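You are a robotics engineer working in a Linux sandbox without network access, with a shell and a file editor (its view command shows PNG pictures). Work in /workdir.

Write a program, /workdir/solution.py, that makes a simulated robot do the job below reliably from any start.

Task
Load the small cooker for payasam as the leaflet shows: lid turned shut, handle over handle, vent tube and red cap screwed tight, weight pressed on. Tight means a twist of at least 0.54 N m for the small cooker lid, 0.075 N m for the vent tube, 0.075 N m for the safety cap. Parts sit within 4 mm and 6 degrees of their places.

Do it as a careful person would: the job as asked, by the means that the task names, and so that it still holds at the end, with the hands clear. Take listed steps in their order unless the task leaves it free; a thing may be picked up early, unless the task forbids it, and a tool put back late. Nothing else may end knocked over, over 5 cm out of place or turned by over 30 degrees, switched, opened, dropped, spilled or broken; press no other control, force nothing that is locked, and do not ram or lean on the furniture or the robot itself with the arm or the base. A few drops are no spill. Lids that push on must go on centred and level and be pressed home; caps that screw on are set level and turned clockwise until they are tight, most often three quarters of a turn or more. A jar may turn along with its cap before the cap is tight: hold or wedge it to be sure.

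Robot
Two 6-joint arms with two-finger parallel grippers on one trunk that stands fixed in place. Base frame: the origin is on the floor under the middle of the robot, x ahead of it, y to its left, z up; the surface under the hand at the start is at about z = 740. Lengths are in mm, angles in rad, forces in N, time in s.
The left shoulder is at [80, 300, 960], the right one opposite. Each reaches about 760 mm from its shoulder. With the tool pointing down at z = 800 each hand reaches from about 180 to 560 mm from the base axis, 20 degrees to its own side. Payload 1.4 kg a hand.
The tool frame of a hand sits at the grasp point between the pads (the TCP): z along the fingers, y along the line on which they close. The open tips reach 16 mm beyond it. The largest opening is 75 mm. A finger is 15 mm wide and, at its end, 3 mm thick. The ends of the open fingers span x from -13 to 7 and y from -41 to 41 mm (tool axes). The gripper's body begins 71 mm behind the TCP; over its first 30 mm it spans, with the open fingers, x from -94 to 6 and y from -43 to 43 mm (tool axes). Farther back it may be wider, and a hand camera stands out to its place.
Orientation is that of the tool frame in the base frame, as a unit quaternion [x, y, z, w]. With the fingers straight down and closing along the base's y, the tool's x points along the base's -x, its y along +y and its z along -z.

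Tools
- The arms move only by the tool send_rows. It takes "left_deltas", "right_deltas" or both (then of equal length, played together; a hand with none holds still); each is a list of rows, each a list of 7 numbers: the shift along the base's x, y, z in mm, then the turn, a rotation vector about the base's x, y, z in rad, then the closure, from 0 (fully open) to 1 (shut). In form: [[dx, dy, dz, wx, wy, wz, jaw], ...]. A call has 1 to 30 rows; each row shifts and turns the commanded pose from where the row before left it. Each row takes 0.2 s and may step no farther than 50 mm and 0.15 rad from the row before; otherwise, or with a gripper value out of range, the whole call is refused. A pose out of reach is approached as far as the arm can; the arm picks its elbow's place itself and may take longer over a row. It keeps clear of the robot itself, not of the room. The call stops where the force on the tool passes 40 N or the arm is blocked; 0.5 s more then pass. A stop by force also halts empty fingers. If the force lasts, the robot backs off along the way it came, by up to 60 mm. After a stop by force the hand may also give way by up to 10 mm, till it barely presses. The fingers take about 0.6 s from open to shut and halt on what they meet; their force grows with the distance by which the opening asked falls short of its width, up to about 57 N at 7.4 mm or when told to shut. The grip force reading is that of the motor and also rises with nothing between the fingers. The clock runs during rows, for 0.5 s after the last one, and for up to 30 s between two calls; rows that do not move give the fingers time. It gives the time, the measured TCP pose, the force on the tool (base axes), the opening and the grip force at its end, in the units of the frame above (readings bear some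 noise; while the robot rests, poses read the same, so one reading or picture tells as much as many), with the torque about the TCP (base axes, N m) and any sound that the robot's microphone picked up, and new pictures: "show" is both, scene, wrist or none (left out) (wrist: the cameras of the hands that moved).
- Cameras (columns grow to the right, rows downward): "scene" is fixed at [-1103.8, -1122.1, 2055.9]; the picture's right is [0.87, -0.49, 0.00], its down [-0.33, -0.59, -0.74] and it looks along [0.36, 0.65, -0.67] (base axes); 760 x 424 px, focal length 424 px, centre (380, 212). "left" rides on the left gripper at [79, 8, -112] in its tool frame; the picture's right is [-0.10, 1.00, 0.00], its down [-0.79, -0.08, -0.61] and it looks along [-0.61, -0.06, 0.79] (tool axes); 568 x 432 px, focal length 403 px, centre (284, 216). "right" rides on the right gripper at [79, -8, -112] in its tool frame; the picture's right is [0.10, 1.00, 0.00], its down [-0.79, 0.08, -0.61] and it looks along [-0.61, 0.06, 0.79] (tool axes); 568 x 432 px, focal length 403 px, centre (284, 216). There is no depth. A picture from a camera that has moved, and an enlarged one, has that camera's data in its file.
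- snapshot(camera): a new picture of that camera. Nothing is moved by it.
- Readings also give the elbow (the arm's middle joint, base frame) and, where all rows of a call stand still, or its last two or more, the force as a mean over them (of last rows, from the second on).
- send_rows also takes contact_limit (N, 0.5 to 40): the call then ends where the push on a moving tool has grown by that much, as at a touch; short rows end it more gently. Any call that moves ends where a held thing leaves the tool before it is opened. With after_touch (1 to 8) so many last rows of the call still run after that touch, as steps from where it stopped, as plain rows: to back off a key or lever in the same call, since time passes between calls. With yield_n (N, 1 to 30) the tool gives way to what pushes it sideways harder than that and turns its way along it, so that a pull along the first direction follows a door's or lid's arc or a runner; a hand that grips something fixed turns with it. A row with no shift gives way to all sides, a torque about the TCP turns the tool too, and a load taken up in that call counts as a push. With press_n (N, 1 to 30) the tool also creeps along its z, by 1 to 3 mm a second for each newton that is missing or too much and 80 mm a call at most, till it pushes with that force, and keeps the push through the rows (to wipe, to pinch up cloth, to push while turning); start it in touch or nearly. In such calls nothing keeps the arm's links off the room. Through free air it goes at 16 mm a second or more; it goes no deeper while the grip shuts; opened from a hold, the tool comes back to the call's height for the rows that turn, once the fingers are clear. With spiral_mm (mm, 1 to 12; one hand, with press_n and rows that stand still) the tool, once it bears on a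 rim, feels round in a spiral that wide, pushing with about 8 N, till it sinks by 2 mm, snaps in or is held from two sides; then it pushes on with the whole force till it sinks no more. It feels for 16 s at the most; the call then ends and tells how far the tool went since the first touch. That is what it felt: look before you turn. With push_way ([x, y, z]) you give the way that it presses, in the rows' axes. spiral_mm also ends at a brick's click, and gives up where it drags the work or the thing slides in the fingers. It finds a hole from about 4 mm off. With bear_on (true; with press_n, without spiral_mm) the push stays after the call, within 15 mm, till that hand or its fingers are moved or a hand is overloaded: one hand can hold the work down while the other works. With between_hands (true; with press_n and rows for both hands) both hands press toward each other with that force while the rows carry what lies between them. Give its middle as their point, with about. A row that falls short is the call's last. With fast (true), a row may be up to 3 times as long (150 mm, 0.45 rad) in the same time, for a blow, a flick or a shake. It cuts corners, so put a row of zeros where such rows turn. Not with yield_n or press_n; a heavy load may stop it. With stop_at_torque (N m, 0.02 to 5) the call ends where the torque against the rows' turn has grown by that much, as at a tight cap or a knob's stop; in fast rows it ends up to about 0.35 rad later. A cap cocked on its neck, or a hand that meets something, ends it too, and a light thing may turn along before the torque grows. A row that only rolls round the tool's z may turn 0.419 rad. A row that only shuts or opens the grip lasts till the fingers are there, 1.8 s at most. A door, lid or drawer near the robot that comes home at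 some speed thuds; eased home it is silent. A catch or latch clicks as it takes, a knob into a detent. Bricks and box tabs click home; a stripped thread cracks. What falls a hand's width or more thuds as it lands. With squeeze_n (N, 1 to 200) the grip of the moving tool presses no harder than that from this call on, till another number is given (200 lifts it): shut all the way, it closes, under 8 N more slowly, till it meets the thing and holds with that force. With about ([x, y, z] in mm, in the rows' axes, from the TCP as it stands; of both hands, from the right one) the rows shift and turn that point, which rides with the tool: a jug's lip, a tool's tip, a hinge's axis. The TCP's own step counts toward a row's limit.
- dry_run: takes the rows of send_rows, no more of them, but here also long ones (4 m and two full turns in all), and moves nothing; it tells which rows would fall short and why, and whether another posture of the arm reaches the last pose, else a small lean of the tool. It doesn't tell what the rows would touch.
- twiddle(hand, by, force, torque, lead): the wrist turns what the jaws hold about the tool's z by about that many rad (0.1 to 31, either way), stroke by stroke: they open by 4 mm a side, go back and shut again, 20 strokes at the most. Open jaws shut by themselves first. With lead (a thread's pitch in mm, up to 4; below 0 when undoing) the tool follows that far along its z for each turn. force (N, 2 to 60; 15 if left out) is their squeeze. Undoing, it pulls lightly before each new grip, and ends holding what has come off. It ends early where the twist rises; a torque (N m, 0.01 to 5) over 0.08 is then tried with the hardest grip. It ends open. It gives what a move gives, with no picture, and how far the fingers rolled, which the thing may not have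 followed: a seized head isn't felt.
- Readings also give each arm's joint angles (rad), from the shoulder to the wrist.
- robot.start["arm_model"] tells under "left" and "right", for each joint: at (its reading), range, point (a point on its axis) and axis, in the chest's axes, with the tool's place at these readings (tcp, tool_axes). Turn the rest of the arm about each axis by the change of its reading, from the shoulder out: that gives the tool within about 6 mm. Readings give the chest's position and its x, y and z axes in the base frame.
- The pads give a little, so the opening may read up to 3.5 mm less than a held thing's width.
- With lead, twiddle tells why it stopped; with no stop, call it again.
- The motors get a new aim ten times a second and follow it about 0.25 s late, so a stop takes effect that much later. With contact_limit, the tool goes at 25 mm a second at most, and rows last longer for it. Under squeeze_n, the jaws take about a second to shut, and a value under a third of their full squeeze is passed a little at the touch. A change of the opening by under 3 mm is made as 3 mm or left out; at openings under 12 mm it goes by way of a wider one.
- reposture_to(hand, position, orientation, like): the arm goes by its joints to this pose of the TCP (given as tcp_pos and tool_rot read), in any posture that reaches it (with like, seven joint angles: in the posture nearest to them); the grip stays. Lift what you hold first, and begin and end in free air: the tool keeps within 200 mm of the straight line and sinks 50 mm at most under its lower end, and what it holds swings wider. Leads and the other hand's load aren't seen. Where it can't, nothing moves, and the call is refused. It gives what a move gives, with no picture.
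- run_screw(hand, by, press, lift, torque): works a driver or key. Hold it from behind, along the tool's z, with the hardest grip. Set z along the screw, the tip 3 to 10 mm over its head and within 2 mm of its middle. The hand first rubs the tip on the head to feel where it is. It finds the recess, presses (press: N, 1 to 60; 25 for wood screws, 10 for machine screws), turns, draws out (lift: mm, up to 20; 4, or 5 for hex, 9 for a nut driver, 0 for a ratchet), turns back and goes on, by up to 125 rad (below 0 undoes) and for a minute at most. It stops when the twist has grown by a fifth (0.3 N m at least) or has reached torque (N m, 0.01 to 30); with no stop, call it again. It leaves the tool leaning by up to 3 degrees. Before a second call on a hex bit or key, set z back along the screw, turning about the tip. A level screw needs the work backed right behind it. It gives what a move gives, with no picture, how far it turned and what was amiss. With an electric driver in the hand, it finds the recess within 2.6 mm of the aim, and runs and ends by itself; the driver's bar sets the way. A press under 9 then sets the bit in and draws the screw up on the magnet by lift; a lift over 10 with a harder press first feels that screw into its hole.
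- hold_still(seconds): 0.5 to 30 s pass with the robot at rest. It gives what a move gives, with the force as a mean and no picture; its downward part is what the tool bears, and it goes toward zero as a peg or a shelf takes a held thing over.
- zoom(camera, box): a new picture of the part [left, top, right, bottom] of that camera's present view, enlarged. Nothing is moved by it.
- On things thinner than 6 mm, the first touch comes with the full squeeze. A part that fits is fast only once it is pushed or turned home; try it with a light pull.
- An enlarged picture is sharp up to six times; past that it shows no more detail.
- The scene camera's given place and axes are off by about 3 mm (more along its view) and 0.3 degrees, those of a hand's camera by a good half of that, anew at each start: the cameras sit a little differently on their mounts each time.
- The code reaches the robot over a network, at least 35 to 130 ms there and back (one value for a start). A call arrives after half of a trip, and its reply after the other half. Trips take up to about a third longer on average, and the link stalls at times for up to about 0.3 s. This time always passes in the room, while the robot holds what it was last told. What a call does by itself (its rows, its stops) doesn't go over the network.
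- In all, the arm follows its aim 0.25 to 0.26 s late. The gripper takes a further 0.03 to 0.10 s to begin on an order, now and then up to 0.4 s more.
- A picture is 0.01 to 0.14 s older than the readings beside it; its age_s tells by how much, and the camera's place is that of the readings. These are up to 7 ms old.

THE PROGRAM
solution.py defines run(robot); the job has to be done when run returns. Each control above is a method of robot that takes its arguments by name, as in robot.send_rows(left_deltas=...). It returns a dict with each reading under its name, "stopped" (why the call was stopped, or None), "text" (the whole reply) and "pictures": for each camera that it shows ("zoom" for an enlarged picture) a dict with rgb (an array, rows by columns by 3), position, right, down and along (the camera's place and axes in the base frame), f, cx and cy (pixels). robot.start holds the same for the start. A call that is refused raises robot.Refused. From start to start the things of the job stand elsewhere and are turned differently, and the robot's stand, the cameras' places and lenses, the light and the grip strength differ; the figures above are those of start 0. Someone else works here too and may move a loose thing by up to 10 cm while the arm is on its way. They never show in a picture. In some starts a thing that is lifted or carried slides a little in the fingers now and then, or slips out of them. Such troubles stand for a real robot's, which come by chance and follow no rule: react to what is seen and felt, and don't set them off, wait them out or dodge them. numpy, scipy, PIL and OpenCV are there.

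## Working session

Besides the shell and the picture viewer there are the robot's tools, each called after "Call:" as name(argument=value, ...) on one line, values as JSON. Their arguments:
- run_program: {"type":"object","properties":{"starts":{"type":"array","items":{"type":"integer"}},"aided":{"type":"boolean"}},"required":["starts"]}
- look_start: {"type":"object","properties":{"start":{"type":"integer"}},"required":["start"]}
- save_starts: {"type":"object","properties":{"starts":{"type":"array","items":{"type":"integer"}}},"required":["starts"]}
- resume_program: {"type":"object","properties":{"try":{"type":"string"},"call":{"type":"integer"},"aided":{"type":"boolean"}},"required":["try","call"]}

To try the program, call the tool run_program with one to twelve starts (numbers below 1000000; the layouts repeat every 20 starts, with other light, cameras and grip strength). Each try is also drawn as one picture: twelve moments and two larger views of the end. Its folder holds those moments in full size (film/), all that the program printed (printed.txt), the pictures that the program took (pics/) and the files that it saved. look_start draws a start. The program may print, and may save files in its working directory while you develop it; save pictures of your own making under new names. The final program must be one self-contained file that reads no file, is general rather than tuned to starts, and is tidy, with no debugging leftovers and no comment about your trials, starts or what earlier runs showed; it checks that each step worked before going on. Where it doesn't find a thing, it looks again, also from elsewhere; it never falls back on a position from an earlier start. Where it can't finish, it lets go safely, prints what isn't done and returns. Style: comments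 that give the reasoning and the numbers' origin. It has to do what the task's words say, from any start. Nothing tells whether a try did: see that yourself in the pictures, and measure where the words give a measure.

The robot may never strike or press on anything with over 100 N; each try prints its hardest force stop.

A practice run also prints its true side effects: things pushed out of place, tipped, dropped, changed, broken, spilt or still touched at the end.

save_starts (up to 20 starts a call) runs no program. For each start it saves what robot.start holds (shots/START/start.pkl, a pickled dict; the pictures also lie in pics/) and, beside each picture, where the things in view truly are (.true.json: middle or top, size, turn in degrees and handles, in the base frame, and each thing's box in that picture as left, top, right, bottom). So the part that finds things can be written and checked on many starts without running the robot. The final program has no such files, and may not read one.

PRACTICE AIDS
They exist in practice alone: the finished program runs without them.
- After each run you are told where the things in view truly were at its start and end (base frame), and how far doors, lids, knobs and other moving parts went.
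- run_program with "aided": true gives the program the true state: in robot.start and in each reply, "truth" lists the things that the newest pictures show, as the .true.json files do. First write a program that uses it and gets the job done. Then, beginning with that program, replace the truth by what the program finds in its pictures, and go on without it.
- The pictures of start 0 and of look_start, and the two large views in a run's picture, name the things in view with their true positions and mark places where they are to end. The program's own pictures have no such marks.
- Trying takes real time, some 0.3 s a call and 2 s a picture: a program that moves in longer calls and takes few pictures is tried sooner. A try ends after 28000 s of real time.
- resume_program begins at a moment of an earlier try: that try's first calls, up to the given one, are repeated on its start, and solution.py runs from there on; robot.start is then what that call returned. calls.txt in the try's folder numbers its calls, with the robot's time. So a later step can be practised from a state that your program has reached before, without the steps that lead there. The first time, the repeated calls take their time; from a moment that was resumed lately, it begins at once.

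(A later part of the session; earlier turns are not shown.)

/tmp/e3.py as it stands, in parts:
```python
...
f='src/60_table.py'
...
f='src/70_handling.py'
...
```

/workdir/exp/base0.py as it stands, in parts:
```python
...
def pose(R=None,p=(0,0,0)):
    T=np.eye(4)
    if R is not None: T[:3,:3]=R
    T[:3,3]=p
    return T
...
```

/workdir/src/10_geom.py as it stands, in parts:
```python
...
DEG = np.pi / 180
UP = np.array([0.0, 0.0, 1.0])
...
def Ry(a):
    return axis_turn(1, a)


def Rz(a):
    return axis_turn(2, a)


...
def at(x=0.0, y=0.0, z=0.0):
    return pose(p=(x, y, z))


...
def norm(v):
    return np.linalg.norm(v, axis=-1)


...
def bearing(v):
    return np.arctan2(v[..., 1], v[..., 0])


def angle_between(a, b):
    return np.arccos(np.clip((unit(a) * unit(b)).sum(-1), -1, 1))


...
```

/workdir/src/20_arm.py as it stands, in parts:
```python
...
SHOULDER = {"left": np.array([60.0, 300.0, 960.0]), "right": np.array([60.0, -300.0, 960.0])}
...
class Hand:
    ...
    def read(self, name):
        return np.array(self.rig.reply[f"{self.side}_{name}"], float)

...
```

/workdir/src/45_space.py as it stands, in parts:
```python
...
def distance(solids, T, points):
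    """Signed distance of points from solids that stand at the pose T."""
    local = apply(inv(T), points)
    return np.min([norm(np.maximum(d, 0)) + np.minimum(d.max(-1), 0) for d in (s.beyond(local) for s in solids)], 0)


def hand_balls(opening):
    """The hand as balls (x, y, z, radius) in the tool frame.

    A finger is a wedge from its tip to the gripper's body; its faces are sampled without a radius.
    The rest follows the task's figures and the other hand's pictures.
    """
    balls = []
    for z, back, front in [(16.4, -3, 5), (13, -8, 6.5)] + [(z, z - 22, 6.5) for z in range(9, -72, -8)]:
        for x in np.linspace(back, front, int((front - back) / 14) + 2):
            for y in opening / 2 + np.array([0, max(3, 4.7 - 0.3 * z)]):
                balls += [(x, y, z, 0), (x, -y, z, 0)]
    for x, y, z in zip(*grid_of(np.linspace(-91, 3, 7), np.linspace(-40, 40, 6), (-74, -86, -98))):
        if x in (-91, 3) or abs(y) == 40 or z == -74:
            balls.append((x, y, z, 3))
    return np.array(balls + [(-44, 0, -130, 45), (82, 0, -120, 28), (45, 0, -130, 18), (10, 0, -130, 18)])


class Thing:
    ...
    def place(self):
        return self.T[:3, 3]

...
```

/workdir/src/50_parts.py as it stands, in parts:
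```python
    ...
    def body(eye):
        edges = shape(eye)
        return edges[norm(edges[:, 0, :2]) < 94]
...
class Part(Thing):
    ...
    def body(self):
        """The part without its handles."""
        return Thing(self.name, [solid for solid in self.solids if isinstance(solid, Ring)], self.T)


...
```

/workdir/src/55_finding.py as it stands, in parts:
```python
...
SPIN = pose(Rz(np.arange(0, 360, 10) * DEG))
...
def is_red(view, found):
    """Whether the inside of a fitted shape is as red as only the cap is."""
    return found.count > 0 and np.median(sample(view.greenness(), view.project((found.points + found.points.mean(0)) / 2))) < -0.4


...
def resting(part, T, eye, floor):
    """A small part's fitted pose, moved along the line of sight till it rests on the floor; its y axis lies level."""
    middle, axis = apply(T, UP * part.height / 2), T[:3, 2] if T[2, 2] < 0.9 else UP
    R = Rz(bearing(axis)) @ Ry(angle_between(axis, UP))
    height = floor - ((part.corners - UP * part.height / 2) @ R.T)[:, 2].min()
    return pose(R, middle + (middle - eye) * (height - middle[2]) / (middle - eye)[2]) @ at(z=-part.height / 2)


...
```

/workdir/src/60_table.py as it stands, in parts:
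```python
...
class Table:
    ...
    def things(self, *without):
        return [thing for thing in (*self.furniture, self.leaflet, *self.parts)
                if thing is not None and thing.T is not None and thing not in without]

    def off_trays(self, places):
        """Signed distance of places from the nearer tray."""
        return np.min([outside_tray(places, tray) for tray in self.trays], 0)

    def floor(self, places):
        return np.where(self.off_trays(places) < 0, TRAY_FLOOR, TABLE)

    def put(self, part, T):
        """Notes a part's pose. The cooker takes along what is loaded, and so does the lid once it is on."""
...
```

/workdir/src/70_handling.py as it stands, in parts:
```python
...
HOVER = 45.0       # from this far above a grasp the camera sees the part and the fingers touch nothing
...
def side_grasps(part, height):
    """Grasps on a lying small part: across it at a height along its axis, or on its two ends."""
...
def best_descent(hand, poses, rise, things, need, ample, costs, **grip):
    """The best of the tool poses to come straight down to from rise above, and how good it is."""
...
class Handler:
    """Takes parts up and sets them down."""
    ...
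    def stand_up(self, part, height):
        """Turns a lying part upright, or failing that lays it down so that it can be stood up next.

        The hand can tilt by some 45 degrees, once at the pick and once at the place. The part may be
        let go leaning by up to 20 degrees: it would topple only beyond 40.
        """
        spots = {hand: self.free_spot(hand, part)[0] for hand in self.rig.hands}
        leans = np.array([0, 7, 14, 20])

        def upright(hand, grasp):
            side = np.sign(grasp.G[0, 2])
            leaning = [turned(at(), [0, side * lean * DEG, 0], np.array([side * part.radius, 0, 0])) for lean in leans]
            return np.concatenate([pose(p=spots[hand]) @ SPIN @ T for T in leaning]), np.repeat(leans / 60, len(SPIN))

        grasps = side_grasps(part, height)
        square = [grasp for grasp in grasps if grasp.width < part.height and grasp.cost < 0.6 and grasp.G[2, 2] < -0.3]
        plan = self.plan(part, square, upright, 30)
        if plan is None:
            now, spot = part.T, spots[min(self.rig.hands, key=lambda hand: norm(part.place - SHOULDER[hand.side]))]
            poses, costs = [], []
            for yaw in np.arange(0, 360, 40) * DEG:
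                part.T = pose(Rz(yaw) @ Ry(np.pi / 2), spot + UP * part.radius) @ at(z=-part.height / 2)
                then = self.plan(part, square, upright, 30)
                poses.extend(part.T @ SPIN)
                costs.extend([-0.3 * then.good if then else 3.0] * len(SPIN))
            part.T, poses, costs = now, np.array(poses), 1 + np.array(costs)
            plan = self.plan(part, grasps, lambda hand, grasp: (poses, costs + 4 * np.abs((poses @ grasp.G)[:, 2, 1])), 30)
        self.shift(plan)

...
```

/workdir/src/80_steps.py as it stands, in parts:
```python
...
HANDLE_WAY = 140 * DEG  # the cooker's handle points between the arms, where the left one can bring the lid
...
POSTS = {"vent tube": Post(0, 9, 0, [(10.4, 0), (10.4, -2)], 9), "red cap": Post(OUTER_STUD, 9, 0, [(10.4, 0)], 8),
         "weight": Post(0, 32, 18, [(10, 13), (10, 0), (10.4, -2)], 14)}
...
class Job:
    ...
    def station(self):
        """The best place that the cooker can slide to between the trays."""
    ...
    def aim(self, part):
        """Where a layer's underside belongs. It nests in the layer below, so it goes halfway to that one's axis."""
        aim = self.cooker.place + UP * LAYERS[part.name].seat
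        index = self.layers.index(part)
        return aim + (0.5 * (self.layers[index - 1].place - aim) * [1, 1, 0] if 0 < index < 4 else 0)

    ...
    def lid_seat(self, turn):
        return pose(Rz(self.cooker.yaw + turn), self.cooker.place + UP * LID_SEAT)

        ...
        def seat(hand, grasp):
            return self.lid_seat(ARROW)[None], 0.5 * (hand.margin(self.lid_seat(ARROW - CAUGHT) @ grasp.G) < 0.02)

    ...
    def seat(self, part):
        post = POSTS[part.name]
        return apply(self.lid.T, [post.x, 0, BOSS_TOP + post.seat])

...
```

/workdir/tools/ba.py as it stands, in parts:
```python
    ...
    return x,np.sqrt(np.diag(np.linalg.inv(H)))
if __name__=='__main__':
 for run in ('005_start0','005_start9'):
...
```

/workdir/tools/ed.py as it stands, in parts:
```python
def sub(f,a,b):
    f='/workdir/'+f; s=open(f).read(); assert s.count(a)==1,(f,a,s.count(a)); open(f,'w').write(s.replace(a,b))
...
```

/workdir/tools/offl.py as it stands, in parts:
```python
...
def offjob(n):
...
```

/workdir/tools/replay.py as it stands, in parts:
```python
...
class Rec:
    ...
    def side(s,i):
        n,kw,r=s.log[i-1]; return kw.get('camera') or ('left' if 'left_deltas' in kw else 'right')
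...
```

```bash
cd /workdir && cat src/*.py > solution.py; ls tools exp; cat tools/replay.py | head -70; cat tools/ed.py; sed -n 1,36p src/80_steps.py; sed -n 122,160p src/80_steps.py
```

```text
exp:
base0.py
body.py
common.py
curve.py
d1.py
e1.py
e10.py
e11.py
e12.py
e13.py
e14.py
e15.py
e16.py
e17.py
e2.py
e3.py
e4.py
e5.py
e6.py
e7.py
e8.py
e9.py
force.py
inlook.py
land.py
lidg.py
logger.py
m1.py
m2.py
m3.py
m4.py
m5.py
m6.py
miss.py
off.py
peekstub.py
probe233.py
probe250.py
state.py
state216.py
trace.py
truths.py
yaw.py

tools:
audit.py
ba.py
ba2.py
cal2.py
cal3.py
cal4.py
cal5.py
cal6.py
cal7.py
callof.py
cp.py
dev.py
dims.py
ed.py
errm.py
errm2.py
errm3.py
fits.py
full.py
gridset.py
hits.py
inner.py
inpot.py
lay.py
lids.py
mc.py
meas.py
mem.py
moved.py
offl.py
pics.py
plans.py
plot.py
radial.py
replay.py
rs.py
rz.py
sfm.py
sheet.py
smalleval.py
smallreg.py
smallset.py
stages.py
stud.py
surv.py
tr.py
traycal.py
vis.py
import sys; sys.path.insert(0,'/workdir/tools')
from offl import *
PARTS={p.name:p for p in make_parts()}
class Rec:
    "a logged run; views are rebuilt with the logged calibration. Call numbers count from 1."
    def __init__(s,run):
        s.start,s.log,s.extra=pickle.load(open(f'/workdir/runs/{run}/log.pkl','rb')); s.rig=Rig(FakeRobot(s.start))
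        for h,c in zip(s.rig.hands,s.extra['cal']): h.offsets,h.stand,h.mount=c[0],c[1] if np.ndim(c[1])==2 else pose(p=c[1]),c[2]
    def side(s,i):
        n,kw,r=s.log[i-1]; return kw.get('camera') or ('left' if 'left_deltas' in kw else 'right')
    def shots(s): return [i+1 for i,(n,kw,r) in enumerate(s.log) if n=='snapshot' or kw.get('show')]
    def view(s,i):
        n,kw,r=s.log[i-1]; h=getattr(s.rig,s.side(i)); j=i-1
        while 'left_tcp_pos' not in s.log[j][2]: j-=1
        s.rig.reply=s.log[j][2]
        h.whole=s.log[max(c for c in s.shots() if c<=i and s.side(c)==h.side)-1][2]['pictures'][h.side]
        v=View(h,r['pictures']['zoom' if n=='zoom' else h.side])
        for f in s.extra.get('fits',[]):
            if f[0]==i: h.stand=shifted(h.stand,f[4][:3,3]-v.eye); v.update(); break
        return v
    def fits(s,i): return [f for f in s.extra['fits'] if f[0]==i]
    def survey(s): return [s.view(i) for i in s.shots()[:16]]
    def truth(s,i):
        d={}
        for n,kw,r in s.log[:i]:
            for t in r.get('truth') or []:
                nm=t['name']
                if nm=='green tray': nm='trayL' if t['centre'][1]>-100 else 'trayR'
                d[nm]=t
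        return d
def job_at(run,cp,i):
    "a Job with the state of a checkpoint and the readings of call i"
    R=Rec(run); J=Job(FakeRobot(R.start)); t=J.table; s=pickle.loads(R.extra['cp'][cp][1]); j=i-1
    while 'left_tcp_pos' not in R.log[j][2]: j-=1
    J.rig.reply=R.log[j][2]
    for h,c in zip(J.rig.hands,s['cal']): h.offsets,h.stand,h.mount,h.drift,h.jaw=c; h.whole=R.start['pictures'][h.side]
    for p,T in zip(t.parts,s['T']): p.T=T
    t.loaded=[p for n in s['loaded'] for p in t.parts if p.name==n]; t.trays=s['trays']; t.top=s['top']
    t.furniture=[Thing("tray", TRAY_SOLIDS, pose(Rz(yaw), (x, y, TABLE))) for x, y, yaw in t.trays]
    if s['leaflet']: t.leaflet=Thing('leaflet',[Box(*np.array(s['leaflet'][:2]).T)],s['leaflet'][2])
    return R,J
def sub(f,a,b):
    f='/workdir/'+f; s=open(f).read(); assert s.count(a)==1,(f,a,s.count(a)); open(f,'w').write(s.replace(a,b))
def between(f,a,b,new):
    f='/workdir/'+f; s=open(f).read(); i=s.index(a); j=s.index(b,i) if b else len(s); open(f,'w').write(s[:i]+new+s[j:])


# ---------------------------------------------------------------- the job

class Layer:
    """How a round part goes into or onto the cooker.

    seat is the height of its underside there, over the cooker's, and within how far off its axis it may
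    be left. push is where the fingertips slide it: how far ahead of its axis, and how high.
    The gripper's body fits into the pot only if the hand leans inward, and the part with it, by lean
    degrees. wall is where it is pinched: radius, top, depth and thickness. From there its far side
    droops by up to droop mm. Let go, it drifts toward that side by drift mm times its slope.
    """

    def __init__(self, seat, within, push, lean=0, wall=None, droop=0, drift=0):
        self.seat, self.within, self.push, self.lean, self.wall, self.drift = seat, within, push, lean, wall, drift
        self.rise = max(30, COOKER_RIM + 15 + droop - seat)

    def grasps(self, tilts):
        if self.wall:
            return pinches(*self.wall, tilts)
        return [Grasp(tilted(tilt, (0, 0, 20), 7), 19.0, cost=tilt / 200) for tilt in tilts]  # by the knob


PAN_WALL = (53.3, 36, 10.5, 3)
LAYERS = {"grid": Layer(4, 2.2, (0, 11), 13, (58.5, 18, 7.5, 3), 15, 5),
          "dal pan": Layer(16, 2.0, (51.2, 30), 9, PAN_WALL, 5, 9),
          "jaggery pan": Layer(47, 2.4, (51.2, 30), 3, PAN_WALL, 5),
          "pan cover": Layer(76.5, 2.6, (-10, 17)),
          "gasket": Layer(GASKET_SEAT, 2.3, (70, 2), 0, (77.5, 10.5, 5.5, 13), 20)}
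LID_SEAT = 112.0
CAUGHT = 20 * DEG       # the lid turns that far before its stud slips in the fingers
SPANNED = 18 * DEG      # handles that far apart fit between the open fingers with 4 mm to spare on each side
IN_LINE = 3.8 * DEG     # a stop that near the cooker's handle can be told from none, and is within the task's 6 degrees
HANDLE_WAY = 140 * DEG  # the cooker's handle points between the arms, where the left one can bring the lid

    # ------------------------------------------------------------ grid, pans, cover and gasket

    def aim(self, part):
        """Where a layer's underside belongs. It nests in the layer below, so it goes halfway to that one's axis."""
        aim = self.cooker.place + UP * LAYERS[part.name].seat
        index = self.layers.index(part)
        return aim + (0.5 * (self.layers[index - 1].place - aim) * [1, 1, 0] if 0 < index < 4 else 0)

    def put_in(self, part):
        """Takes a layer from the table to its seat, or only brings it within reach."""
        table, handler, cooker, layer = self.table, self.handler, self.cooker, LAYERS[part.name]

        def seats(hand, grasp):
            side = np.sign(grasp.G[1, 3])
            leaning = turned(at(), [side * layer.lean * DEG, 0, 0], np.array([0, -side * 50.0, 0]))
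            return pose(p=self.aim(part)) @ SPIN @ leaning, 0.0

        plan = handler.plan(part, layer.grasps((0, 10, 15, 20, 25, 30)), seats, layer.rise, need=-1)
        if plan is None:
            return handler.bring_closer(part, layer.grasps((0, 15, 30, 38, 45)))
        hand, self.plans[part] = plan.hand, plan
        handler.fetch(plan)
        handler.peek(hand, raised(plan.place, layer.rise))
        handler.carry(hand, raised(self.landing(plan), layer.rise))
        hand.settle(raised(self.landing(plan), layer.rise), 1.0, 2)
        if part is not table.gasket:
            # With the hand 22 mm inside the pot, a third of the rim shows, and the arm errs as it will at the seat.
            lower(hand, raised(self.landing(plan), max(12, TABLE + 100 - plan.place[2, 3])))
            view = hand.look()
            part.T = view.tool @ inv(plan.G)
            found = table.fit_large(cooker, view, (3, 3, 1), 0, True)
            if borne_out(found, 0.3, points=15):
                table.put(cooker, shifted(cooker.T, (found.place - cooker.place) * [1, 1, 0]))
        handler.set_down(self.landing(plan))
        part.T = pose(p=self.aim(part))
        handler.rise(hand, layer.rise + 10)

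    def landing(self, plan):
        """The tool pose at which to let go of a layer. It droops from the pinch, touches with its low edge, and falls flat.
```

```bash
cd /workdir && cat tools/plans.py; cat tools/offl.py | cut -c1-220; sed -n 1,56p src/60_table.py
```

```text
import sys; sys.path.insert(0,'/workdir/tools')
from offl import *
class Stop(Exception): pass
def check(n):
    J=offjob(n); t=J.table; H=J.handler; out=[]
    if any(p.T is None for p in t.parts): out.append('missing:'+','.join(p.name for p in t.parts if p.T is None))
    t.put(J.cooker,pose(Rz(HANDLE_WAY),J.station())); out.append(str(J.cooker.place[:2].round()))
    plans=[]; P=Handler.plan
    def plan(*a,**k):
        p=P(H,*a,**k); plans.append(p); return p
    H.plan=plan
    def stop(*a,**k): raise Stop
    H.fetch=stop; H.peek=stop; t.park=stop; t.locate=lambda p:None; J.draw_near=lambda:None; J.load=lambda p:None
    def do(f,*a):
        plans.clear()
        try: f(*a)
        except Stop: pass
        except Trouble as e: out.append('TROUBLE'); return None
        p=plans[-1]; out.append('-'*(len(plans)-1)+f'{p.hand.side[0]}{p.good:.1f}'); return p
    def move(f,part,*a):
        for k in range(3):
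            p=do(f,*a)
            if p is None or len(plans)==1: return
            part.T=p.place@inv(p.grasp.G)
    for part in J.layers:
        move(J.put_in,part,part); part.T=pose(p=J.aim(part)); 
        if n<0: out.append('('); do(J.nudge,part); out.append(')')
        t.loaded.append(part)
    out.append('| lid'); move(J.put_lid_on,J.lid); J.lid.T=J.lid_seat(ARROW); t.loaded.append(J.lid); do(J.swing_lid,6*DEG); J.lid.T=J.lid_seat(6*DEG); do(J.tighten_lid); J.lid.T=J.lid_seat(0)
    for part in(J.vent,J.cap,J.weight):
        out.append('| '+part.name[0]+str([max(len(J.sweep(h,part,g))*5 for h in J.rig.hands) for g in top_grasps(part,(0,10,20))]))
        if part.T is None: continue
        for k in range(3):
            if part.T[2,2]>0.9: break
            p=do(H.stand_up,part,POSTS[part.name].waist)
            if p is None: break
            part.T=p.place@inv(p.grasp.G)
            if part.T[2,2]>0.9: part.T=pose(p=[*part.place[:2],t.floor(part.place)])
        if part.T[2,2]>0.9:
            for k in range(2):
                p=do(J.slip_on,part)
                if p is None or len(plans)==1: break
                part.T=p.place@inv(p.grasp.G)
        part.T=pose(p=J.seat(part)); t.loaded.append(part); t.put(J.cooker,J.cooker.T@pose(Rz(-0.4)))
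    print(n,' '.join(out),flush=True)
for n in map(int,sys.argv[1:]): check(n)
import sys; sys.path.insert(0,'/workdir/tools')
from dev import *
exec(open('/workdir/exp/truths.py').read(),globals())
TN={'cooker':'small cooker','grid':'cooker grid','dal pan':'dal pan','jaggery pan':'jaggery pan','pan cover':'pan cover','gasket':'rubber gasket','lid':'small cooker lid','vent tube':'vent tube','red cap':'safety cap','w
def tpose(t):
    c=np.array(t['centre'],float); y=t['yaw']*DEG
    if t['tilt']>45: return pose(Rz(y)@Ry(np.pi/2),c)@at(0,0,-t['size'][2]/2)
    return pose(Rz(y),c-{'small cooker':42.7,'small cooker lid':48}.get(t['name'],0)*heading(y)-UP*t['size'][2]/2)
def offjob(n):
    st=pickle.load(open(f'/workdir/shots/{n}/start.pkl','rb')); J=Job(FakeRobot(st)); t=J.table
    d={x['name']:x for x in LAYOUTS[n]}
    for p in t.parts:
        if TN[p.name] in d: p.T=tpose(d[TN[p.name]])
    tr=sorted([x for x in LAYOUTS[n] if x['name']=='green tray'],key=lambda x:-x['centre'][1])
    t.trays=np.array([[*x['centre'][:2],x['yaw']*DEG+np.pi/2] for x in tr])
    t.furniture=[Thing("tray", TRAY_SOLIDS, pose(Rz(yaw), (x, y, TABLE))) for x, y, yaw in t.trays]
    x0=t.trays[1][0]-185; t.top=np.array([[x0,t.trays[1][1]-250],[x0+700,t.trays[1][1]-250],[x0+700,t.trays[0][1]+250],[x0,t.trays[0][1]+250]])
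    if 'cooker leaflet' in d:
        l=d['cooker leaflet']; t.leaflet=Thing('leaflet',[Box((0,60),(-210,210),(0,328))],pose(Rz(l['yaw']*DEG+np.pi/2),[*l['centre'][:2],740])@at(-96)@pose(Ry(36*DEG)))
    return J


# ---------------------------------------------------------------- what is on the table

# Tool places (mm), headings and tilts (degrees) from which a hand sees its half of the table.
# They use every wrist joint over a wide range, which the calibration needs.
OUTLOOKS = {
    "left": [(300, 300, 1000, 0, 0), (240, 460, 1040, -90, 30), (280, 380, 1000, -45, -15), (400, 160, 1000, -75, -15),
             (260, 170, 1000, 80, 20), (240, 220, 1000, 30, -15), (480, 340, 1000, 30, -15), (240, 420, 1000, -30, -15)],
    "right": [(300, -330, 1000, 0, 0), (260, -300, 1000, 75, 10), (240, -420, 1000, 30, -15), (360, -540, 1000, -75, -15),
              (280, -340, 1000, -60, -15), (240, -200, 1000, -90, 30), (240, -220, 1000, -30, -15), (480, -260, 1000, -15, -15)]}
# The rims are given 2 mm more than they measure, for what the trays' places may be off.
TRAY_SOLIDS = [Box((-150, 150), (-210, 210), (0, 4)),
               *(Box((x - 5, x + 5), (-210, 210), (0, 12)) for x in (-147, 147)),
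               *(Box((-150, 150), (y - 5, y + 5), (0, 12)) for y in (-207, 207))]


class Table:
    """What the robot knows of the things before it, and how it looks at them and moves among them."""

    def __init__(self, rig):
        self.rig = rig
        self.parts = make_parts()
        self.cooker, self.cover, self.gasket, self.lid = self.parts[0], *self.parts[4:7]
        self.loaded = []       # the parts that are in or on the cooker
        self.carried = None    # the part that is in a hand
        self.trays, self.furniture, self.top, self.leaflet = [], [], None, None
        self.latest, self.shunned = [], []  # the camera's place at the last look, and at looks that were in vain

    def things(self, *without):
        return [thing for thing in (*self.furniture, self.leaflet, *self.parts)
                if thing is not None and thing.T is not None and thing not in without]

    def off_trays(self, places):
        """Signed distance of places from the nearer tray."""
        return np.min([outside_tray(places, tray) for tray in self.trays], 0)

    def floor(self, places):
        return np.where(self.off_trays(places) < 0, TRAY_FLOOR, TABLE)

    def put(self, part, T):
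        """Notes a part's pose. The cooker takes along what is loaded, and so does the lid once it is on."""
        group = [self.cooker, *self.loaded]
        if part.T is not None and part in group and part in (self.cooker, self.lid):
            change = T @ inv(part.T)
            for member in group:
                member.T = change @ member.T
        part.T = T

    def unload(self, part):
        self.loaded = [other for other in self.loaded if other is not part]

    # ------------------------------------------------------------ moving

    def go(self, hand, goal, without=(), load=None, upright=None):
        path = []
```

```bash
cd /workdir && cat tools/dev.py | head -12; cat > tools/plans2.py <<'EOF'
import sys; sys.path.insert(0,'/workdir/tools')
from offl import *
import time
class Stop(Exception): pass
def setup(n):
    J=offjob(n); t=J.table; H=J.handler
    t.put(J.cooker,pose(Rz(HANDLE_WAY),J.station()))
    J.seen=[]; P=Handler.plan
    def plan(*a,**k):
        p=P(H,*a,**k); J.seen.append(p); return p
    H.plan=plan
    def stop(*a,**k): raise Stop
    H.fetch=stop; H.reach_for=stop; H.peek=stop; t.park=stop; t.locate=lambda p:None; J.draw_near=lambda:None
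    return J
def do(J,f,*a):
    J.seen.clear()
    try: f(*a)
    except Stop: pass
    except Trouble: return None
    return J.seen[-1]
def sg(T): return int(round(angle_between(T[:3,2],-UP)/DEG*np.sign(T[2,0])))
def large(n):
    J=setup(n); t=J.table; out=[]
    for part in J.layers+[J.lid]:
        for k in range(3):
            p=do(J,J.put_in,part) if part is not J.lid else do(J,J.put_lid_on)
            if p is None: out.append('TROUBLE'); break
            out.append('-'*(len(J.seen)-1)+f'{p.hand.side[0]}{p.good:.1f}({sg(p.pick)})')
            if len(J.seen)==1: break
            part.T=p.place@inv(p.grasp.G)
        if part is not J.lid: part.T=pose(p=J.aim(part)); t.loaded.append(part)
    print(n,*out,flush=True)
def small(n):
    J=setup(n); t=J.table; H=J.handler; rng=np.random.default_rng(n); out=[]
    for part in J.layers: part.T=pose(p=J.aim(part)); t.loaded.append(part)
    J.lid.T=J.lid_seat(0); t.loaded.append(J.lid)
    for part in (J.vent,J.cap,J.weight):
        if part.T is None: continue
        home=part.middle
        for lie in part.lies:
            s=f'{part.name[0]}{lie}:'; c=home; yaw=rng.uniform(0,6.28)
            for k in range(4):
                part.T=resting(part,pose(Rz(yaw)@Ry(lie*DEG),c)@at(z=-part.height/2),c+UP*300,t.floor(c))
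                p=do(J,H.stand_up,part,POSTS[part.name].waist)
                if p is None: s+='TROUBLE'; break
                part.T=p.place@inv(p.grasp.G)
                if part.T[2,2]>0.9: s+=f'{sg(p.pick)}/{sg(p.place)}/l{angle_between(part.T[:3,2],UP)/DEG:.0f}'; break
                s+='-'; c=part.middle; yaw=bearing(part.T[:3,2])
            else: s+='STUCK'
            out.append(s)
        part.T=pose(p=J.seat(part)); t.loaded.append(part)
    print(n,*out,flush=True)
if __name__=='__main__':
    for n in map(int,sys.argv[2:]): globals()[sys.argv[1]](n)
EOF
(time python3 tools/plans2.py large $(seq 0 19) > /tmp/large_old.txt) 2>&1 | grep real & (time python3 tools/plans2.py small $(seq 0 19) > /tmp/small_old.txt) 2>&1 | grep -v "^$\|user\|sys"; wait; cat /tmp/large_old.txt /tmp/small_old.txt
```

```text
import glob, pickle, sys, time
import numpy as np
np.set_printoptions(suppress=True,precision=2,linewidth=200)
for f in sorted(glob.glob('/workdir/src/*.py')): exec(compile(open(f).read(),f,'exec'),globals())
class FakeRobot:
    def __init__(s,st): s.start=st
def sheet(ims,cols,name,scale=1.0,flip=True):
    h,w=ims[0].shape[:2]; rows=(len(ims)+cols-1)//cols
    W=np.zeros((h*rows,w*cols,3),np.uint8)
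    for i,im in enumerate(ims):
        im=np.clip(im,0,255).astype(np.uint8)
        im=cv2.resize(im,(w,h)) if im.shape[:2]!=(h,w) else im
real	0m3.851s
Still running in the background as job /tmp/bash_jobs.1000/460ad7a00485 (pid 4728).
```

```bash
cd /workdir && cat /tmp/small_old.txt; python3 tools/plans2.py large 0 2>&1 | tail -5; sed -n 340,376p src/80_steps.py
```

```text
0 v74:-29/38/l7 v90:-37/38/l14 v109:--41/-47/l20 r90:----STUCK w76:31/-45/l0 w90:25/-47/l20 w104:--44/40/l20
1 v74:-30/31/l14 v90:-23/-47/l20 v109:--49/40/l20 r90:----STUCK w76:-31/38/l7 w90:-45/38/l7 w104:--44/40/l20
2 v74:-30/38/l7 v90:-45/38/l7 v109:--51/40/l20 r90:----STUCK w76:-31/38/l7 w90:45/-45/l0 w104:44/-46/l14
3 v74:20/-47/l20 v90:39/-45/l7 v109:--51/40/l20 r90:----STUCK w76:24/-45/l7 w90:-45/38/l7 w104:-51/38/l14
4 v74:-21/-45/l7 v90:-46/31/l14 v109:TROUBLE r90:----STUCK w76:-31/38/l7 w90:-45/38/l7 w104:39/-47/l20
5 v74:-21/40/l20 v90:--45/38/l7 v109:-41/47/l20 r90:----STUCK w76:9/-47/l20 w90:-45/38/l7 w104:-52/38/l14
6 v74:-29/38/l7 v90:-25/47/l20 v109:--49/40/l20 r90:----STUCK w76:24/-45/l7 w90:-36/46/l14 w104:37/-47/l20
                    ~~~~~~~~~~^^^^^^^^^^^^^^^^^^^^^^^^^^^^^^^^^^^^^^^^^^^^^^^
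  File "/workdir/src/30_vision.py", line 159, in seen_edges
    edges = shape(apply(inv(T), view.eye))
                                ^^^^^^^^
AttributeError: 'NoneType' object has no attribute 'eye'
    def put_lid_on(self):
        """Sets the lid on level with its arrow over the cooker's handle, and turns it as far as the stud lets.

        Its lugs catch only if it is turned before it is let go. In the hand it fills the
        camera's view, so the cooker is measured before the lid is fetched.
        """
        table, handler, lid = self.table, self.handler, self.lid
        if lid not in table.loaded:
            self.load(table.gasket)  # a lid that has failed may have pushed it

        def seat(hand, grasp):
            return self.lid_seat(ARROW)[None], 0.5 * (hand.margin(self.lid_seat(ARROW - CAUGHT) @ grasp.G) < 0.02)

        plan = handler.plan(lid, stud_grasps(), seat, 40)
        if plan is None:
            return self.put_lid_aside()
        hand = plan.hand
        if lid not in table.loaded:
            table.park(self.rig.other(hand))
            handler.peek(hand, raised(plan.place, 40))
        handler.fetch(plan)
        handler.carry(hand, raised(self.lid_seat(ARROW) @ plan.G, 30))
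        handler.regard(hand.look(), needed=False)  # it may have slid on the way
        goal = self.lid_seat(ARROW) @ plan.G
        hand.settle(raised(goal, 30), 1.0, 2)
        if lower(hand, raised(goal, -2.5)) > 15:
            raise Trouble("the lid met something on its way down")
        way = np.array([turned(hand.tool, -UP * angle, self.cooker.place) for angle in np.linspace(0, CAUGHT, 9)])
        hand.follow(hand.within_reach(way), stop_at_torque=0.45)
        handler.check_grip()
        handler.release(self.lid_seat(bearing((hand.tool @ inv(plan.G))[:3, 0]) - self.cooker.yaw))
        table.loaded.append(lid)
        self.stops.clear()
        handler.rise(hand)

    def put_lid_aside(self):
        self.handler.bring_closer(self.lid, stud_grasps(), HANDLE_WAY + ARROW)
```

```bash
cd /workdir && cat > /tmp/c.py <<'EOF'
import re,glob,collections
cnt=collections.Counter(); N=collections.Counter()
for f in sorted(glob.glob('runs/0[3-9]*/log.txt')):
    part=None; last=''; seen=set()
    L=open(f).read().split('\n')
    for i,l in enumerate(L):
        m=re.match(r'# (\d+) plan (.*?) (left|right) ',l)
        if m: part=m[2]; seen.add(part)
        if not l.startswith('#') and ' p[' in l: last=l
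        if 'TROUBLE' in l and ('slipped' in l or 'left the tool' in l):
            cnt[part]+=1
            if part in('red cap','vent tube','weight'):
                nxt=[x for x in L[i:] if ' small '+part in x][:2]
                print(f[5:-8],part,re.search(r'p\[.*?\]',last)[0],[re.sub(r'\s+',' ',x)[2:60] for x in nxt], 'OK' if any('CHECKPOINT '+part in x for x in L[i:]) else 'FAIL')
    for p in seen: N[p]+=1
print(cnt,N)
EOF
python3 /tmp/c.py | cut -c1-200; grep -l "red cap" runs/0[67]*/printed.txt | xargs grep -h "red cap" | sort | uniq -c | sort -rn | head
```

```text
046_start68 weight p[425.9, -308.6, 911.8] ['951 small weight s0.79 n155 tilt90 err [ 3.19 -1.3 0.5 ]', '961 small weight s0.78 n154 tilt90 err [ 3. -1.43 0.27]'] OK
046_start68 weight p[424.2, -309.1, 810.3] ['951 small weight s0.79 n155 tilt90 err [ 3.19 -1.3 0.5 ]', '961 small weight s0.78 n154 tilt90 err [ 3. -1.43 0.27]'] OK
052_start123 vent tube p[557.3, -345.3, 808.3] ['413 small vent tube', '418 small vent tube s0.75 n172 tilt110 err [ 4.18 -0.22 2.'] OK
052_start123 vent tube p[557.7, -346.6, 808.8] ['413 small vent tube', '418 small vent tube s0.75 n172 tilt110 err [ 4.18 -0.22 2.'] OK
052_start123 weight p[423.7, -299.9, 805.9] ['725 small weight s0.82 n159 tilt0 err [ 3.02 -0.43 1.52]', '733 small weight s0.78 n154 tilt0 err [2.65 0.79 1.69]'] OK
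052_start123 weight p[424.0, -299.2, 806.5] ['725 small weight s0.82 n159 tilt0 err [ 3.02 -0.43 1.52]', '733 small weight s0.78 n154 tilt0 err [2.65 0.79 1.69]'] OK
Counter({'grid': 20, 'jaggery pan': 9, 'weight': 4, 'pan cover': 4, 'lid': 3, 'dal pan': 2, 'vent tube': 2, 'gasket': 1}) Counter({'cooker': 88, 'grid': 86, 'jaggery pan': 73, 'dal pan': 72, 'pan cove
      4 Trouble: the red cap is no longer on its stud.
      2 Not done: screw on the vent tube; screw on the red cap; press on the weight; take the hands clear.
      1 Not done: turn the lid shut; screw on the vent tube; screw on the red cap; press on the weight; take the hands clear.
```

```bash
cd /workdir && kill -- -$(cat /tmp/bash_jobs.1000/460ad7a00485/pid); sed -i 's/J.draw_near=lambda:None$/J.draw_near=lambda:None; J.load=lambda p:None/' tools/plans2.py; export OMP_NUM_THREADS=1 OPENBLAS_NUM_THREADS=1; python3 tools/plans2.py large $(seq 0 9) > /tmp/large_old.txt & python3 tools/plans2.py large $(seq 10 19) > /tmp/large_old2.txt; wait; cat /tmp/large_old2.txt >> /tmp/large_old.txt
python3 - <<'EOF'
import sys; sys.path.insert(0,'/workdir/tools')
from ed import *
sub('src/45_space.py','''    A finger is a wedge from its tip to the gripper's body; its faces are sampled without a radius.
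    The rest follows the task's figures and the other hand's pictures.
    """
    balls = []
''','''    A finger is a wedge from its tip to the gripper's body; its faces are sampled without a radius.
    The fingers' heel, measured by touch, lies 15 mm ahead of the body. So far from the camera's aim
    a degree makes 2 mm, hence its radius. The rest follows the task's figures and the other hand's pictures.
    """
    balls = [(-94, y, -56, 2) for y in np.linspace(-41, 41, 6)]
''')
sub('src/55_finding.py','''    """Whether the inside of a fitted shape is as red as only the cap is."""''','''    """Whether the inside of a fitted shape is as red as only the cap is: wood reaches -0.2, the cap in deep shade -0.35."""''')
sub('src/55_finding.py','found.points.mean(0)) / 2))) < -0.4','found.points.mean(0)) / 2))) < -0.27')
sub('src/70_handling.py','if grasp.width < part.height and','if grasp.width == 2 * part.radius and')
EOF
python3 tools/plans2.py large $(seq 0 9) > /tmp/large_new.txt & python3 tools/plans2.py large $(seq 10 19) > /tmp/large_new2.txt; wait; cat /tmp/large_new2.txt >> /tmp/large_new.txt; diff /tmp/large_old.txt /tmp/large_new.txt; grep -c . /tmp/large_new.txt; grep TROUBLE /tmp/large_new.txt; grep -n "hand_balls" src/*.py
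```

```text
20
src/45_space.py:38:def hand_balls(opening):
src/45_space.py:92:    balls = hand_balls(hand.width if opening is None else opening)
src/70_handling.py:24:        points = np.vstack([hand_balls(opening)[:, :3] for opening in (self.width + 3, (self.width + self.opening) / 2)])
src/70_handling.py:38:        finger = hand_balls(width)[:, :3] @ R.T
src/70_handling.py:83:    points = hand_balls(0)[:, :3] @ R.swapaxes(1, 2)
```

```bash
cd /workdir && export OMP_NUM_THREADS=1 OPENBLAS_NUM_THREADS=1; timeout 560 python3 tools/plans2.py small $(seq 0 9) > /tmp/small_new.txt & timeout 560 python3 tools/plans2.py small $(seq 10 19) > /tmp/small_new2.txt; wait; cat /tmp/small_new.txt /tmp/small_new2.txt; cat /tmp/large_new.txt
```

```text
0 v74:-29/31/l14 v90:-45/25/l20 v109:----STUCK r90:23/-47/l20 w76:31/-45/l0 w90:25/-47/l20 w104:--44/40/l20
1 v74:-30/31/l14 v90:-23/-47/l20 v109:--49/40/l20 r90:--45/31/l14 w76:-31/38/l7 w90:-45/38/l7 w104:-37/-47/l20
2 v74:-30/31/l14 v90:-45/31/l14 v109:--51/40/l20 r90:38/-45/l7 w76:-31/38/l7 w90:38/-45/l7 w104:37/-47/l20
3 v74:20/-47/l20 v90:31/-46/l14 v109:--51/40/l20 r90:-45/31/l14 w76:24/-45/l7 w90:-45/38/l7 w104:-51/38/l14
4 v74:-21/-45/l7 v90:-46/31/l14 v109:TROUBLE r90:30/-46/l14 w76:-31/38/l7 w90:-45/38/l7 w104:39/-47/l20
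5 v74:-21/40/l20 v90:--45/31/l14 v109:--49/40/l20 r90:-45/31/l14 w76:9/-47/l20 w90:-45/38/l7 w104:-52/38/l14
6 v74:-29/31/l14 v90:--45/31/l14 v109:--49/40/l20 r90:-45/38/l7 w76:24/-45/l7 w90:-36/40/l20 w104:37/-47/l20
7 v74:-29/31/l14 v90:-23/-47/l20 v109:--49/40/l20 r90:-45/31/l14 w76:-31/38/l7 w90:--45/38/l7 w104:-37/-47/l20
8 v74:TROUBLE v90:-23/-47/l20 v109:--49/40/l20 r90:23/-47/l20 w76:24/-45/l7 w90:-38/38/l14 w104:-46/40/l20
9 v74:-21/-45/l7 v90:-45/31/l14 v109:-49/40/l20 w76:24/-45/l7 w90:38/-45/l7 w104:-37/-47/l20
10 v74:-29/-45/l0 v90:--45/31/l14 v109:TROUBLE r90:-45/31/l14 w76:-31/38/l7 w90:38/-45/l7 w104:37/-47/l20
11 v74:--29/31/l14 v90:-45/31/l14 v109:-49/40/l20 r90:--45/31/l14 w76:-31/38/l7 w90:23/-47/l20 w104:37/-47/l20
12 v74:-29/31/l14 v90:27/-47/l20 v109:--49/40/l20 r90:30/-46/l14 w76:-32/38/l7 w90:38/-45/l7 w104:39/-47/l20
13 v74:6/-47/l20 v90:27/-47/l20 v109:--51/40/l20 r90:-45/31/l14
14 r90:30/-46/l14 w76:-31/38/l7 w90:-45/38/l7 w104:37/-47/l20
15 v74:--29/31/l14 v90:TROUBLE v109:TROUBLE r90:23/-47/l20 w76:-31/38/l7 w90:37/-45/l7 w104:37/-47/l20
16 v74:-29/31/l14 v90:-45/31/l14 v109:--51/40/l20 r90:--45/31/l14 w76:-31/38/l7 w90:30/-46/l14 w104:-37/-47/l20
17 v74:-29/-45/l0 v90:-39/32/l20 v109:-49/40/l20 r90:-45/31/l14 w76:-31/38/l7 w90:-38/38/l14 w104:-46/40/l20
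18 r90:-45/31/l14 w76:31/-45/l0 w90:38/-45/l7 w104:37/-47/l20
19 v74:-29/38/l7 v90:-37/-45/l7 v109:--49/40/l20 r90:23/-47/l20 w76:-31/38/l7 w90:30/-46/l14 w104:37/-47/l20
0 r1.9(-20) r2.4(-25) r2.2(-20) r3.0(0) r1.5(0) l1.9(-35)
1 r1.1(-25) r2.4(-25) r2.2(-20) r3.0(0) r1.5(0) l1.6(-35)
2 l1.9(-20) r2.4(-25) r2.2(-20) r3.0(0) r1.5(0) l1.9(-24)
3 l1.9(-20) r2.4(-25) r2.2(-20) l3.0(-10) r1.5(0) l2.0(-24)
4 r1.6(-25) r2.4(-25) r2.2(-20) r3.0(0) r1.5(0) l1.8(-35)
5 l1.9(-20) r2.4(-25) r2.2(-20) r3.0(0) r1.5(0) l1.9(-24)
6 r1.9(-20) r2.4(-25) r2.2(-20) r3.0(0) r1.5(0) l1.8(-35)
7 l1.9(-20) r2.4(-25) r2.2(-20) l2.9(-20) r1.5(0) l2.0(-24)
8 l1.8(-25) r2.4(-25) r2.2(-20) r2.9(-20) r1.5(0) l1.9(-35)
9 r1.9(-20) r2.4(-25) r2.2(-20) r3.0(0) r1.5(0) l1.9(-35)
10 r1.9(-20) r2.4(-25) r2.2(-20) r3.0(0) r1.5(0) l1.9(-35)
11 l1.8(-25) r2.4(-25) r2.2(-20) r2.9(0) r1.5(0) l1.9(-35)
12 l1.9(-20) r2.4(-25) r2.2(-20) l3.0(0) r1.5(0) l2.2(-12)
13 l1.9(-20) r2.4(-25) r2.2(-20) r3.0(0) r1.5(0) l2.0(-24)
14 l1.9(-20) r2.4(-25) r2.2(-25) l2.9(-15) r1.5(0) l2.0(-24)
15 l1.9(-20) r2.4(-25) r2.2(-20) r3.0(0) r1.5(0) l2.0(-24)
16 l1.9(-20) r2.4(-25) r2.2(-20) r3.0(0) r1.5(0) l2.0(-24)
17 l1.9(-20) r2.4(-25) r2.2(-20) r3.0(0) r1.5(0) l2.0(-24)
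18 r1.9(-20) r2.4(-25) r2.2(-20) r3.0(0) r1.5(0) l1.8(-24)
19 l1.9(-20) r2.4(-25) r2.2(-20) l3.0(0) r1.5(0) l2.2(-12)
```

```bash
cd /workdir && cat > /tmp/d.py <<'EOF'
import sys; sys.path.insert(0,'/workdir/tools')
from plans2 import *
def pickable(J,part,grasps):
    t=J.table; things=t.things(part); best=-np.inf
    for hand in J.rig.hands:
        if norm((part.place-SHOULDER[hand.side])[:2])>720: continue
        for g in grasps:
            poses=part.T@SPIN@g.approach
            _,good=best_descent(hand,poses,HOVER,things,0.5,4,g.cost+4*np.abs(poses[:,2,1]),opening=g.opening,load=g.swept)
            best=max(best,good)
    return best
for n in map(int,sys.argv[1:]):
    J=setup(n); t=J.table
    for part in J.layers: part.T=pose(p=J.aim(part)); t.loaded.append(part)
    J.lid.T=J.lid_seat(0); t.loaded.append(J.lid)
    part=J.vent
    if part.T is None: continue
    c=part.middle
    print(n,c.round(),'reach',min(norm((c-s)[:2]) for s in SHOULDER.values()).round(),'tray',t.off_trays(c).round(),'leaflet',t.leaflet and distance(t.leaflet.solids,t.leaflet.T,c).round(),'yaw0',round(bearing(part.T[:3,2])/DEG))
    if n in (4,8,10,15):
      for lie in (90,109):
        out=[]
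        for yaw in range(0,360,30):
            part.T=resting(part,pose(Rz(yaw*DEG)@Ry(lie*DEG),c)@at(z=-part.height/2),c+UP*300,t.floor(c))
            out.append(pickable(J,part,side_grasps(part,9)))
        print('  ',lie,np.array(out),flush=True)
EOF
export OMP_NUM_THREADS=1 OPENBLAS_NUM_THREADS=1; time python3 /tmp/d.py $(seq 0 19)
```

```text
0 [ 561. -339.  750.] reach 503.0 tray 26.0 leaflet 38.0 yaw0 65
1 [ 639. -457.  754.] reach 600.0 tray -22.0 leaflet None yaw0 -116
2 [ 616. -338.  750.] reach 557.0 tray 31.0 leaflet None yaw0 -80
3 [ 561. -349.  754.] reach 503.0 tray -23.0 leaflet None yaw0 112
4 [ 718. -436.  750.] reach 672.0 tray 83.0 leaflet None yaw0 152
   90 [ 0.48 -0.26 -0.09 -0.02 -1.34 -0.92 -0.92 -1.28 -0.09 -0.02 -0.57  0.41]
   109 [ -inf  -inf  -inf  -inf -1.04  0.54  0.6  -0.6  -0.57  -inf  -inf  -inf]
5 [ 616. -420.  750.] reach 569.0 tray 39.0 leaflet None yaw0 -162
6 [ 567. -447.  754.] reach 528.0 tray -18.0 leaflet None yaw0 124
7 [ 607. -403.  754.] reach 557.0 tray -28.0 leaflet None yaw0 -72
8 [ 654. -491.  750.] reach 624.0 tray 19.0 leaflet None yaw0 -23
   90 [ 0.5  -0.23  -inf  0.72 -1.48  0.51  0.7   0.3   -inf  0.72  -inf -0.16]
   109 [ -inf  -inf  -inf  -inf -0.36  0.7   0.82  0.34 -0.56  -inf  -inf  -inf]
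9 [ 647. -436.  750.] reach 603.0 tray 62.0 leaflet None yaw0 164
10 [ 607. -310.  750.] reach 547.0 tray 22.0 leaflet None yaw0 -49
   90 [0.82 0.12 0.46 0.78 0.54 0.78 0.82 0.78 0.54 0.78 0.52 0.12]
   109 [ 0.82  0.09  -inf -0.48  0.64  0.82  0.82  0.82  0.6  -0.19  -inf  0.09]
11 [ 689. -374.  750.] reach 633.0 tray 58.0 leaflet None yaw0 -145
12 [ 468. -286.  754.] reach 408.0 tray -48.0 leaflet 85.0 yaw0 21
13 [ 508. -378.  754.] reach 455.0 tray -27.0 leaflet None yaw0 140
15 [ 596. -363.  754.] reach 540.0 tray 7.0 leaflet None yaw0 23
   90 [-1.   -1.19  -inf  -inf  -inf -0.2   0.75  0.06  -inf  -inf  -inf -1.13]
   109 [ -inf  -inf  -inf  -inf  -inf -0.04  0.69 -0.04  -inf  -inf  -inf -1.45]
16 [ 471. -399.  754.] reach 423.0 tray -76.0 leaflet None yaw0 103
17 [ 547. -496.  754.] reach 525.0 tray -26.0 leaflet None yaw0 17
19 [ 609. -227.  750.] reach 554.0 tray 28.0 leaflet None yaw0 25
real	1m50.347s
user	1m50.010s
sys	0m0.090s
```

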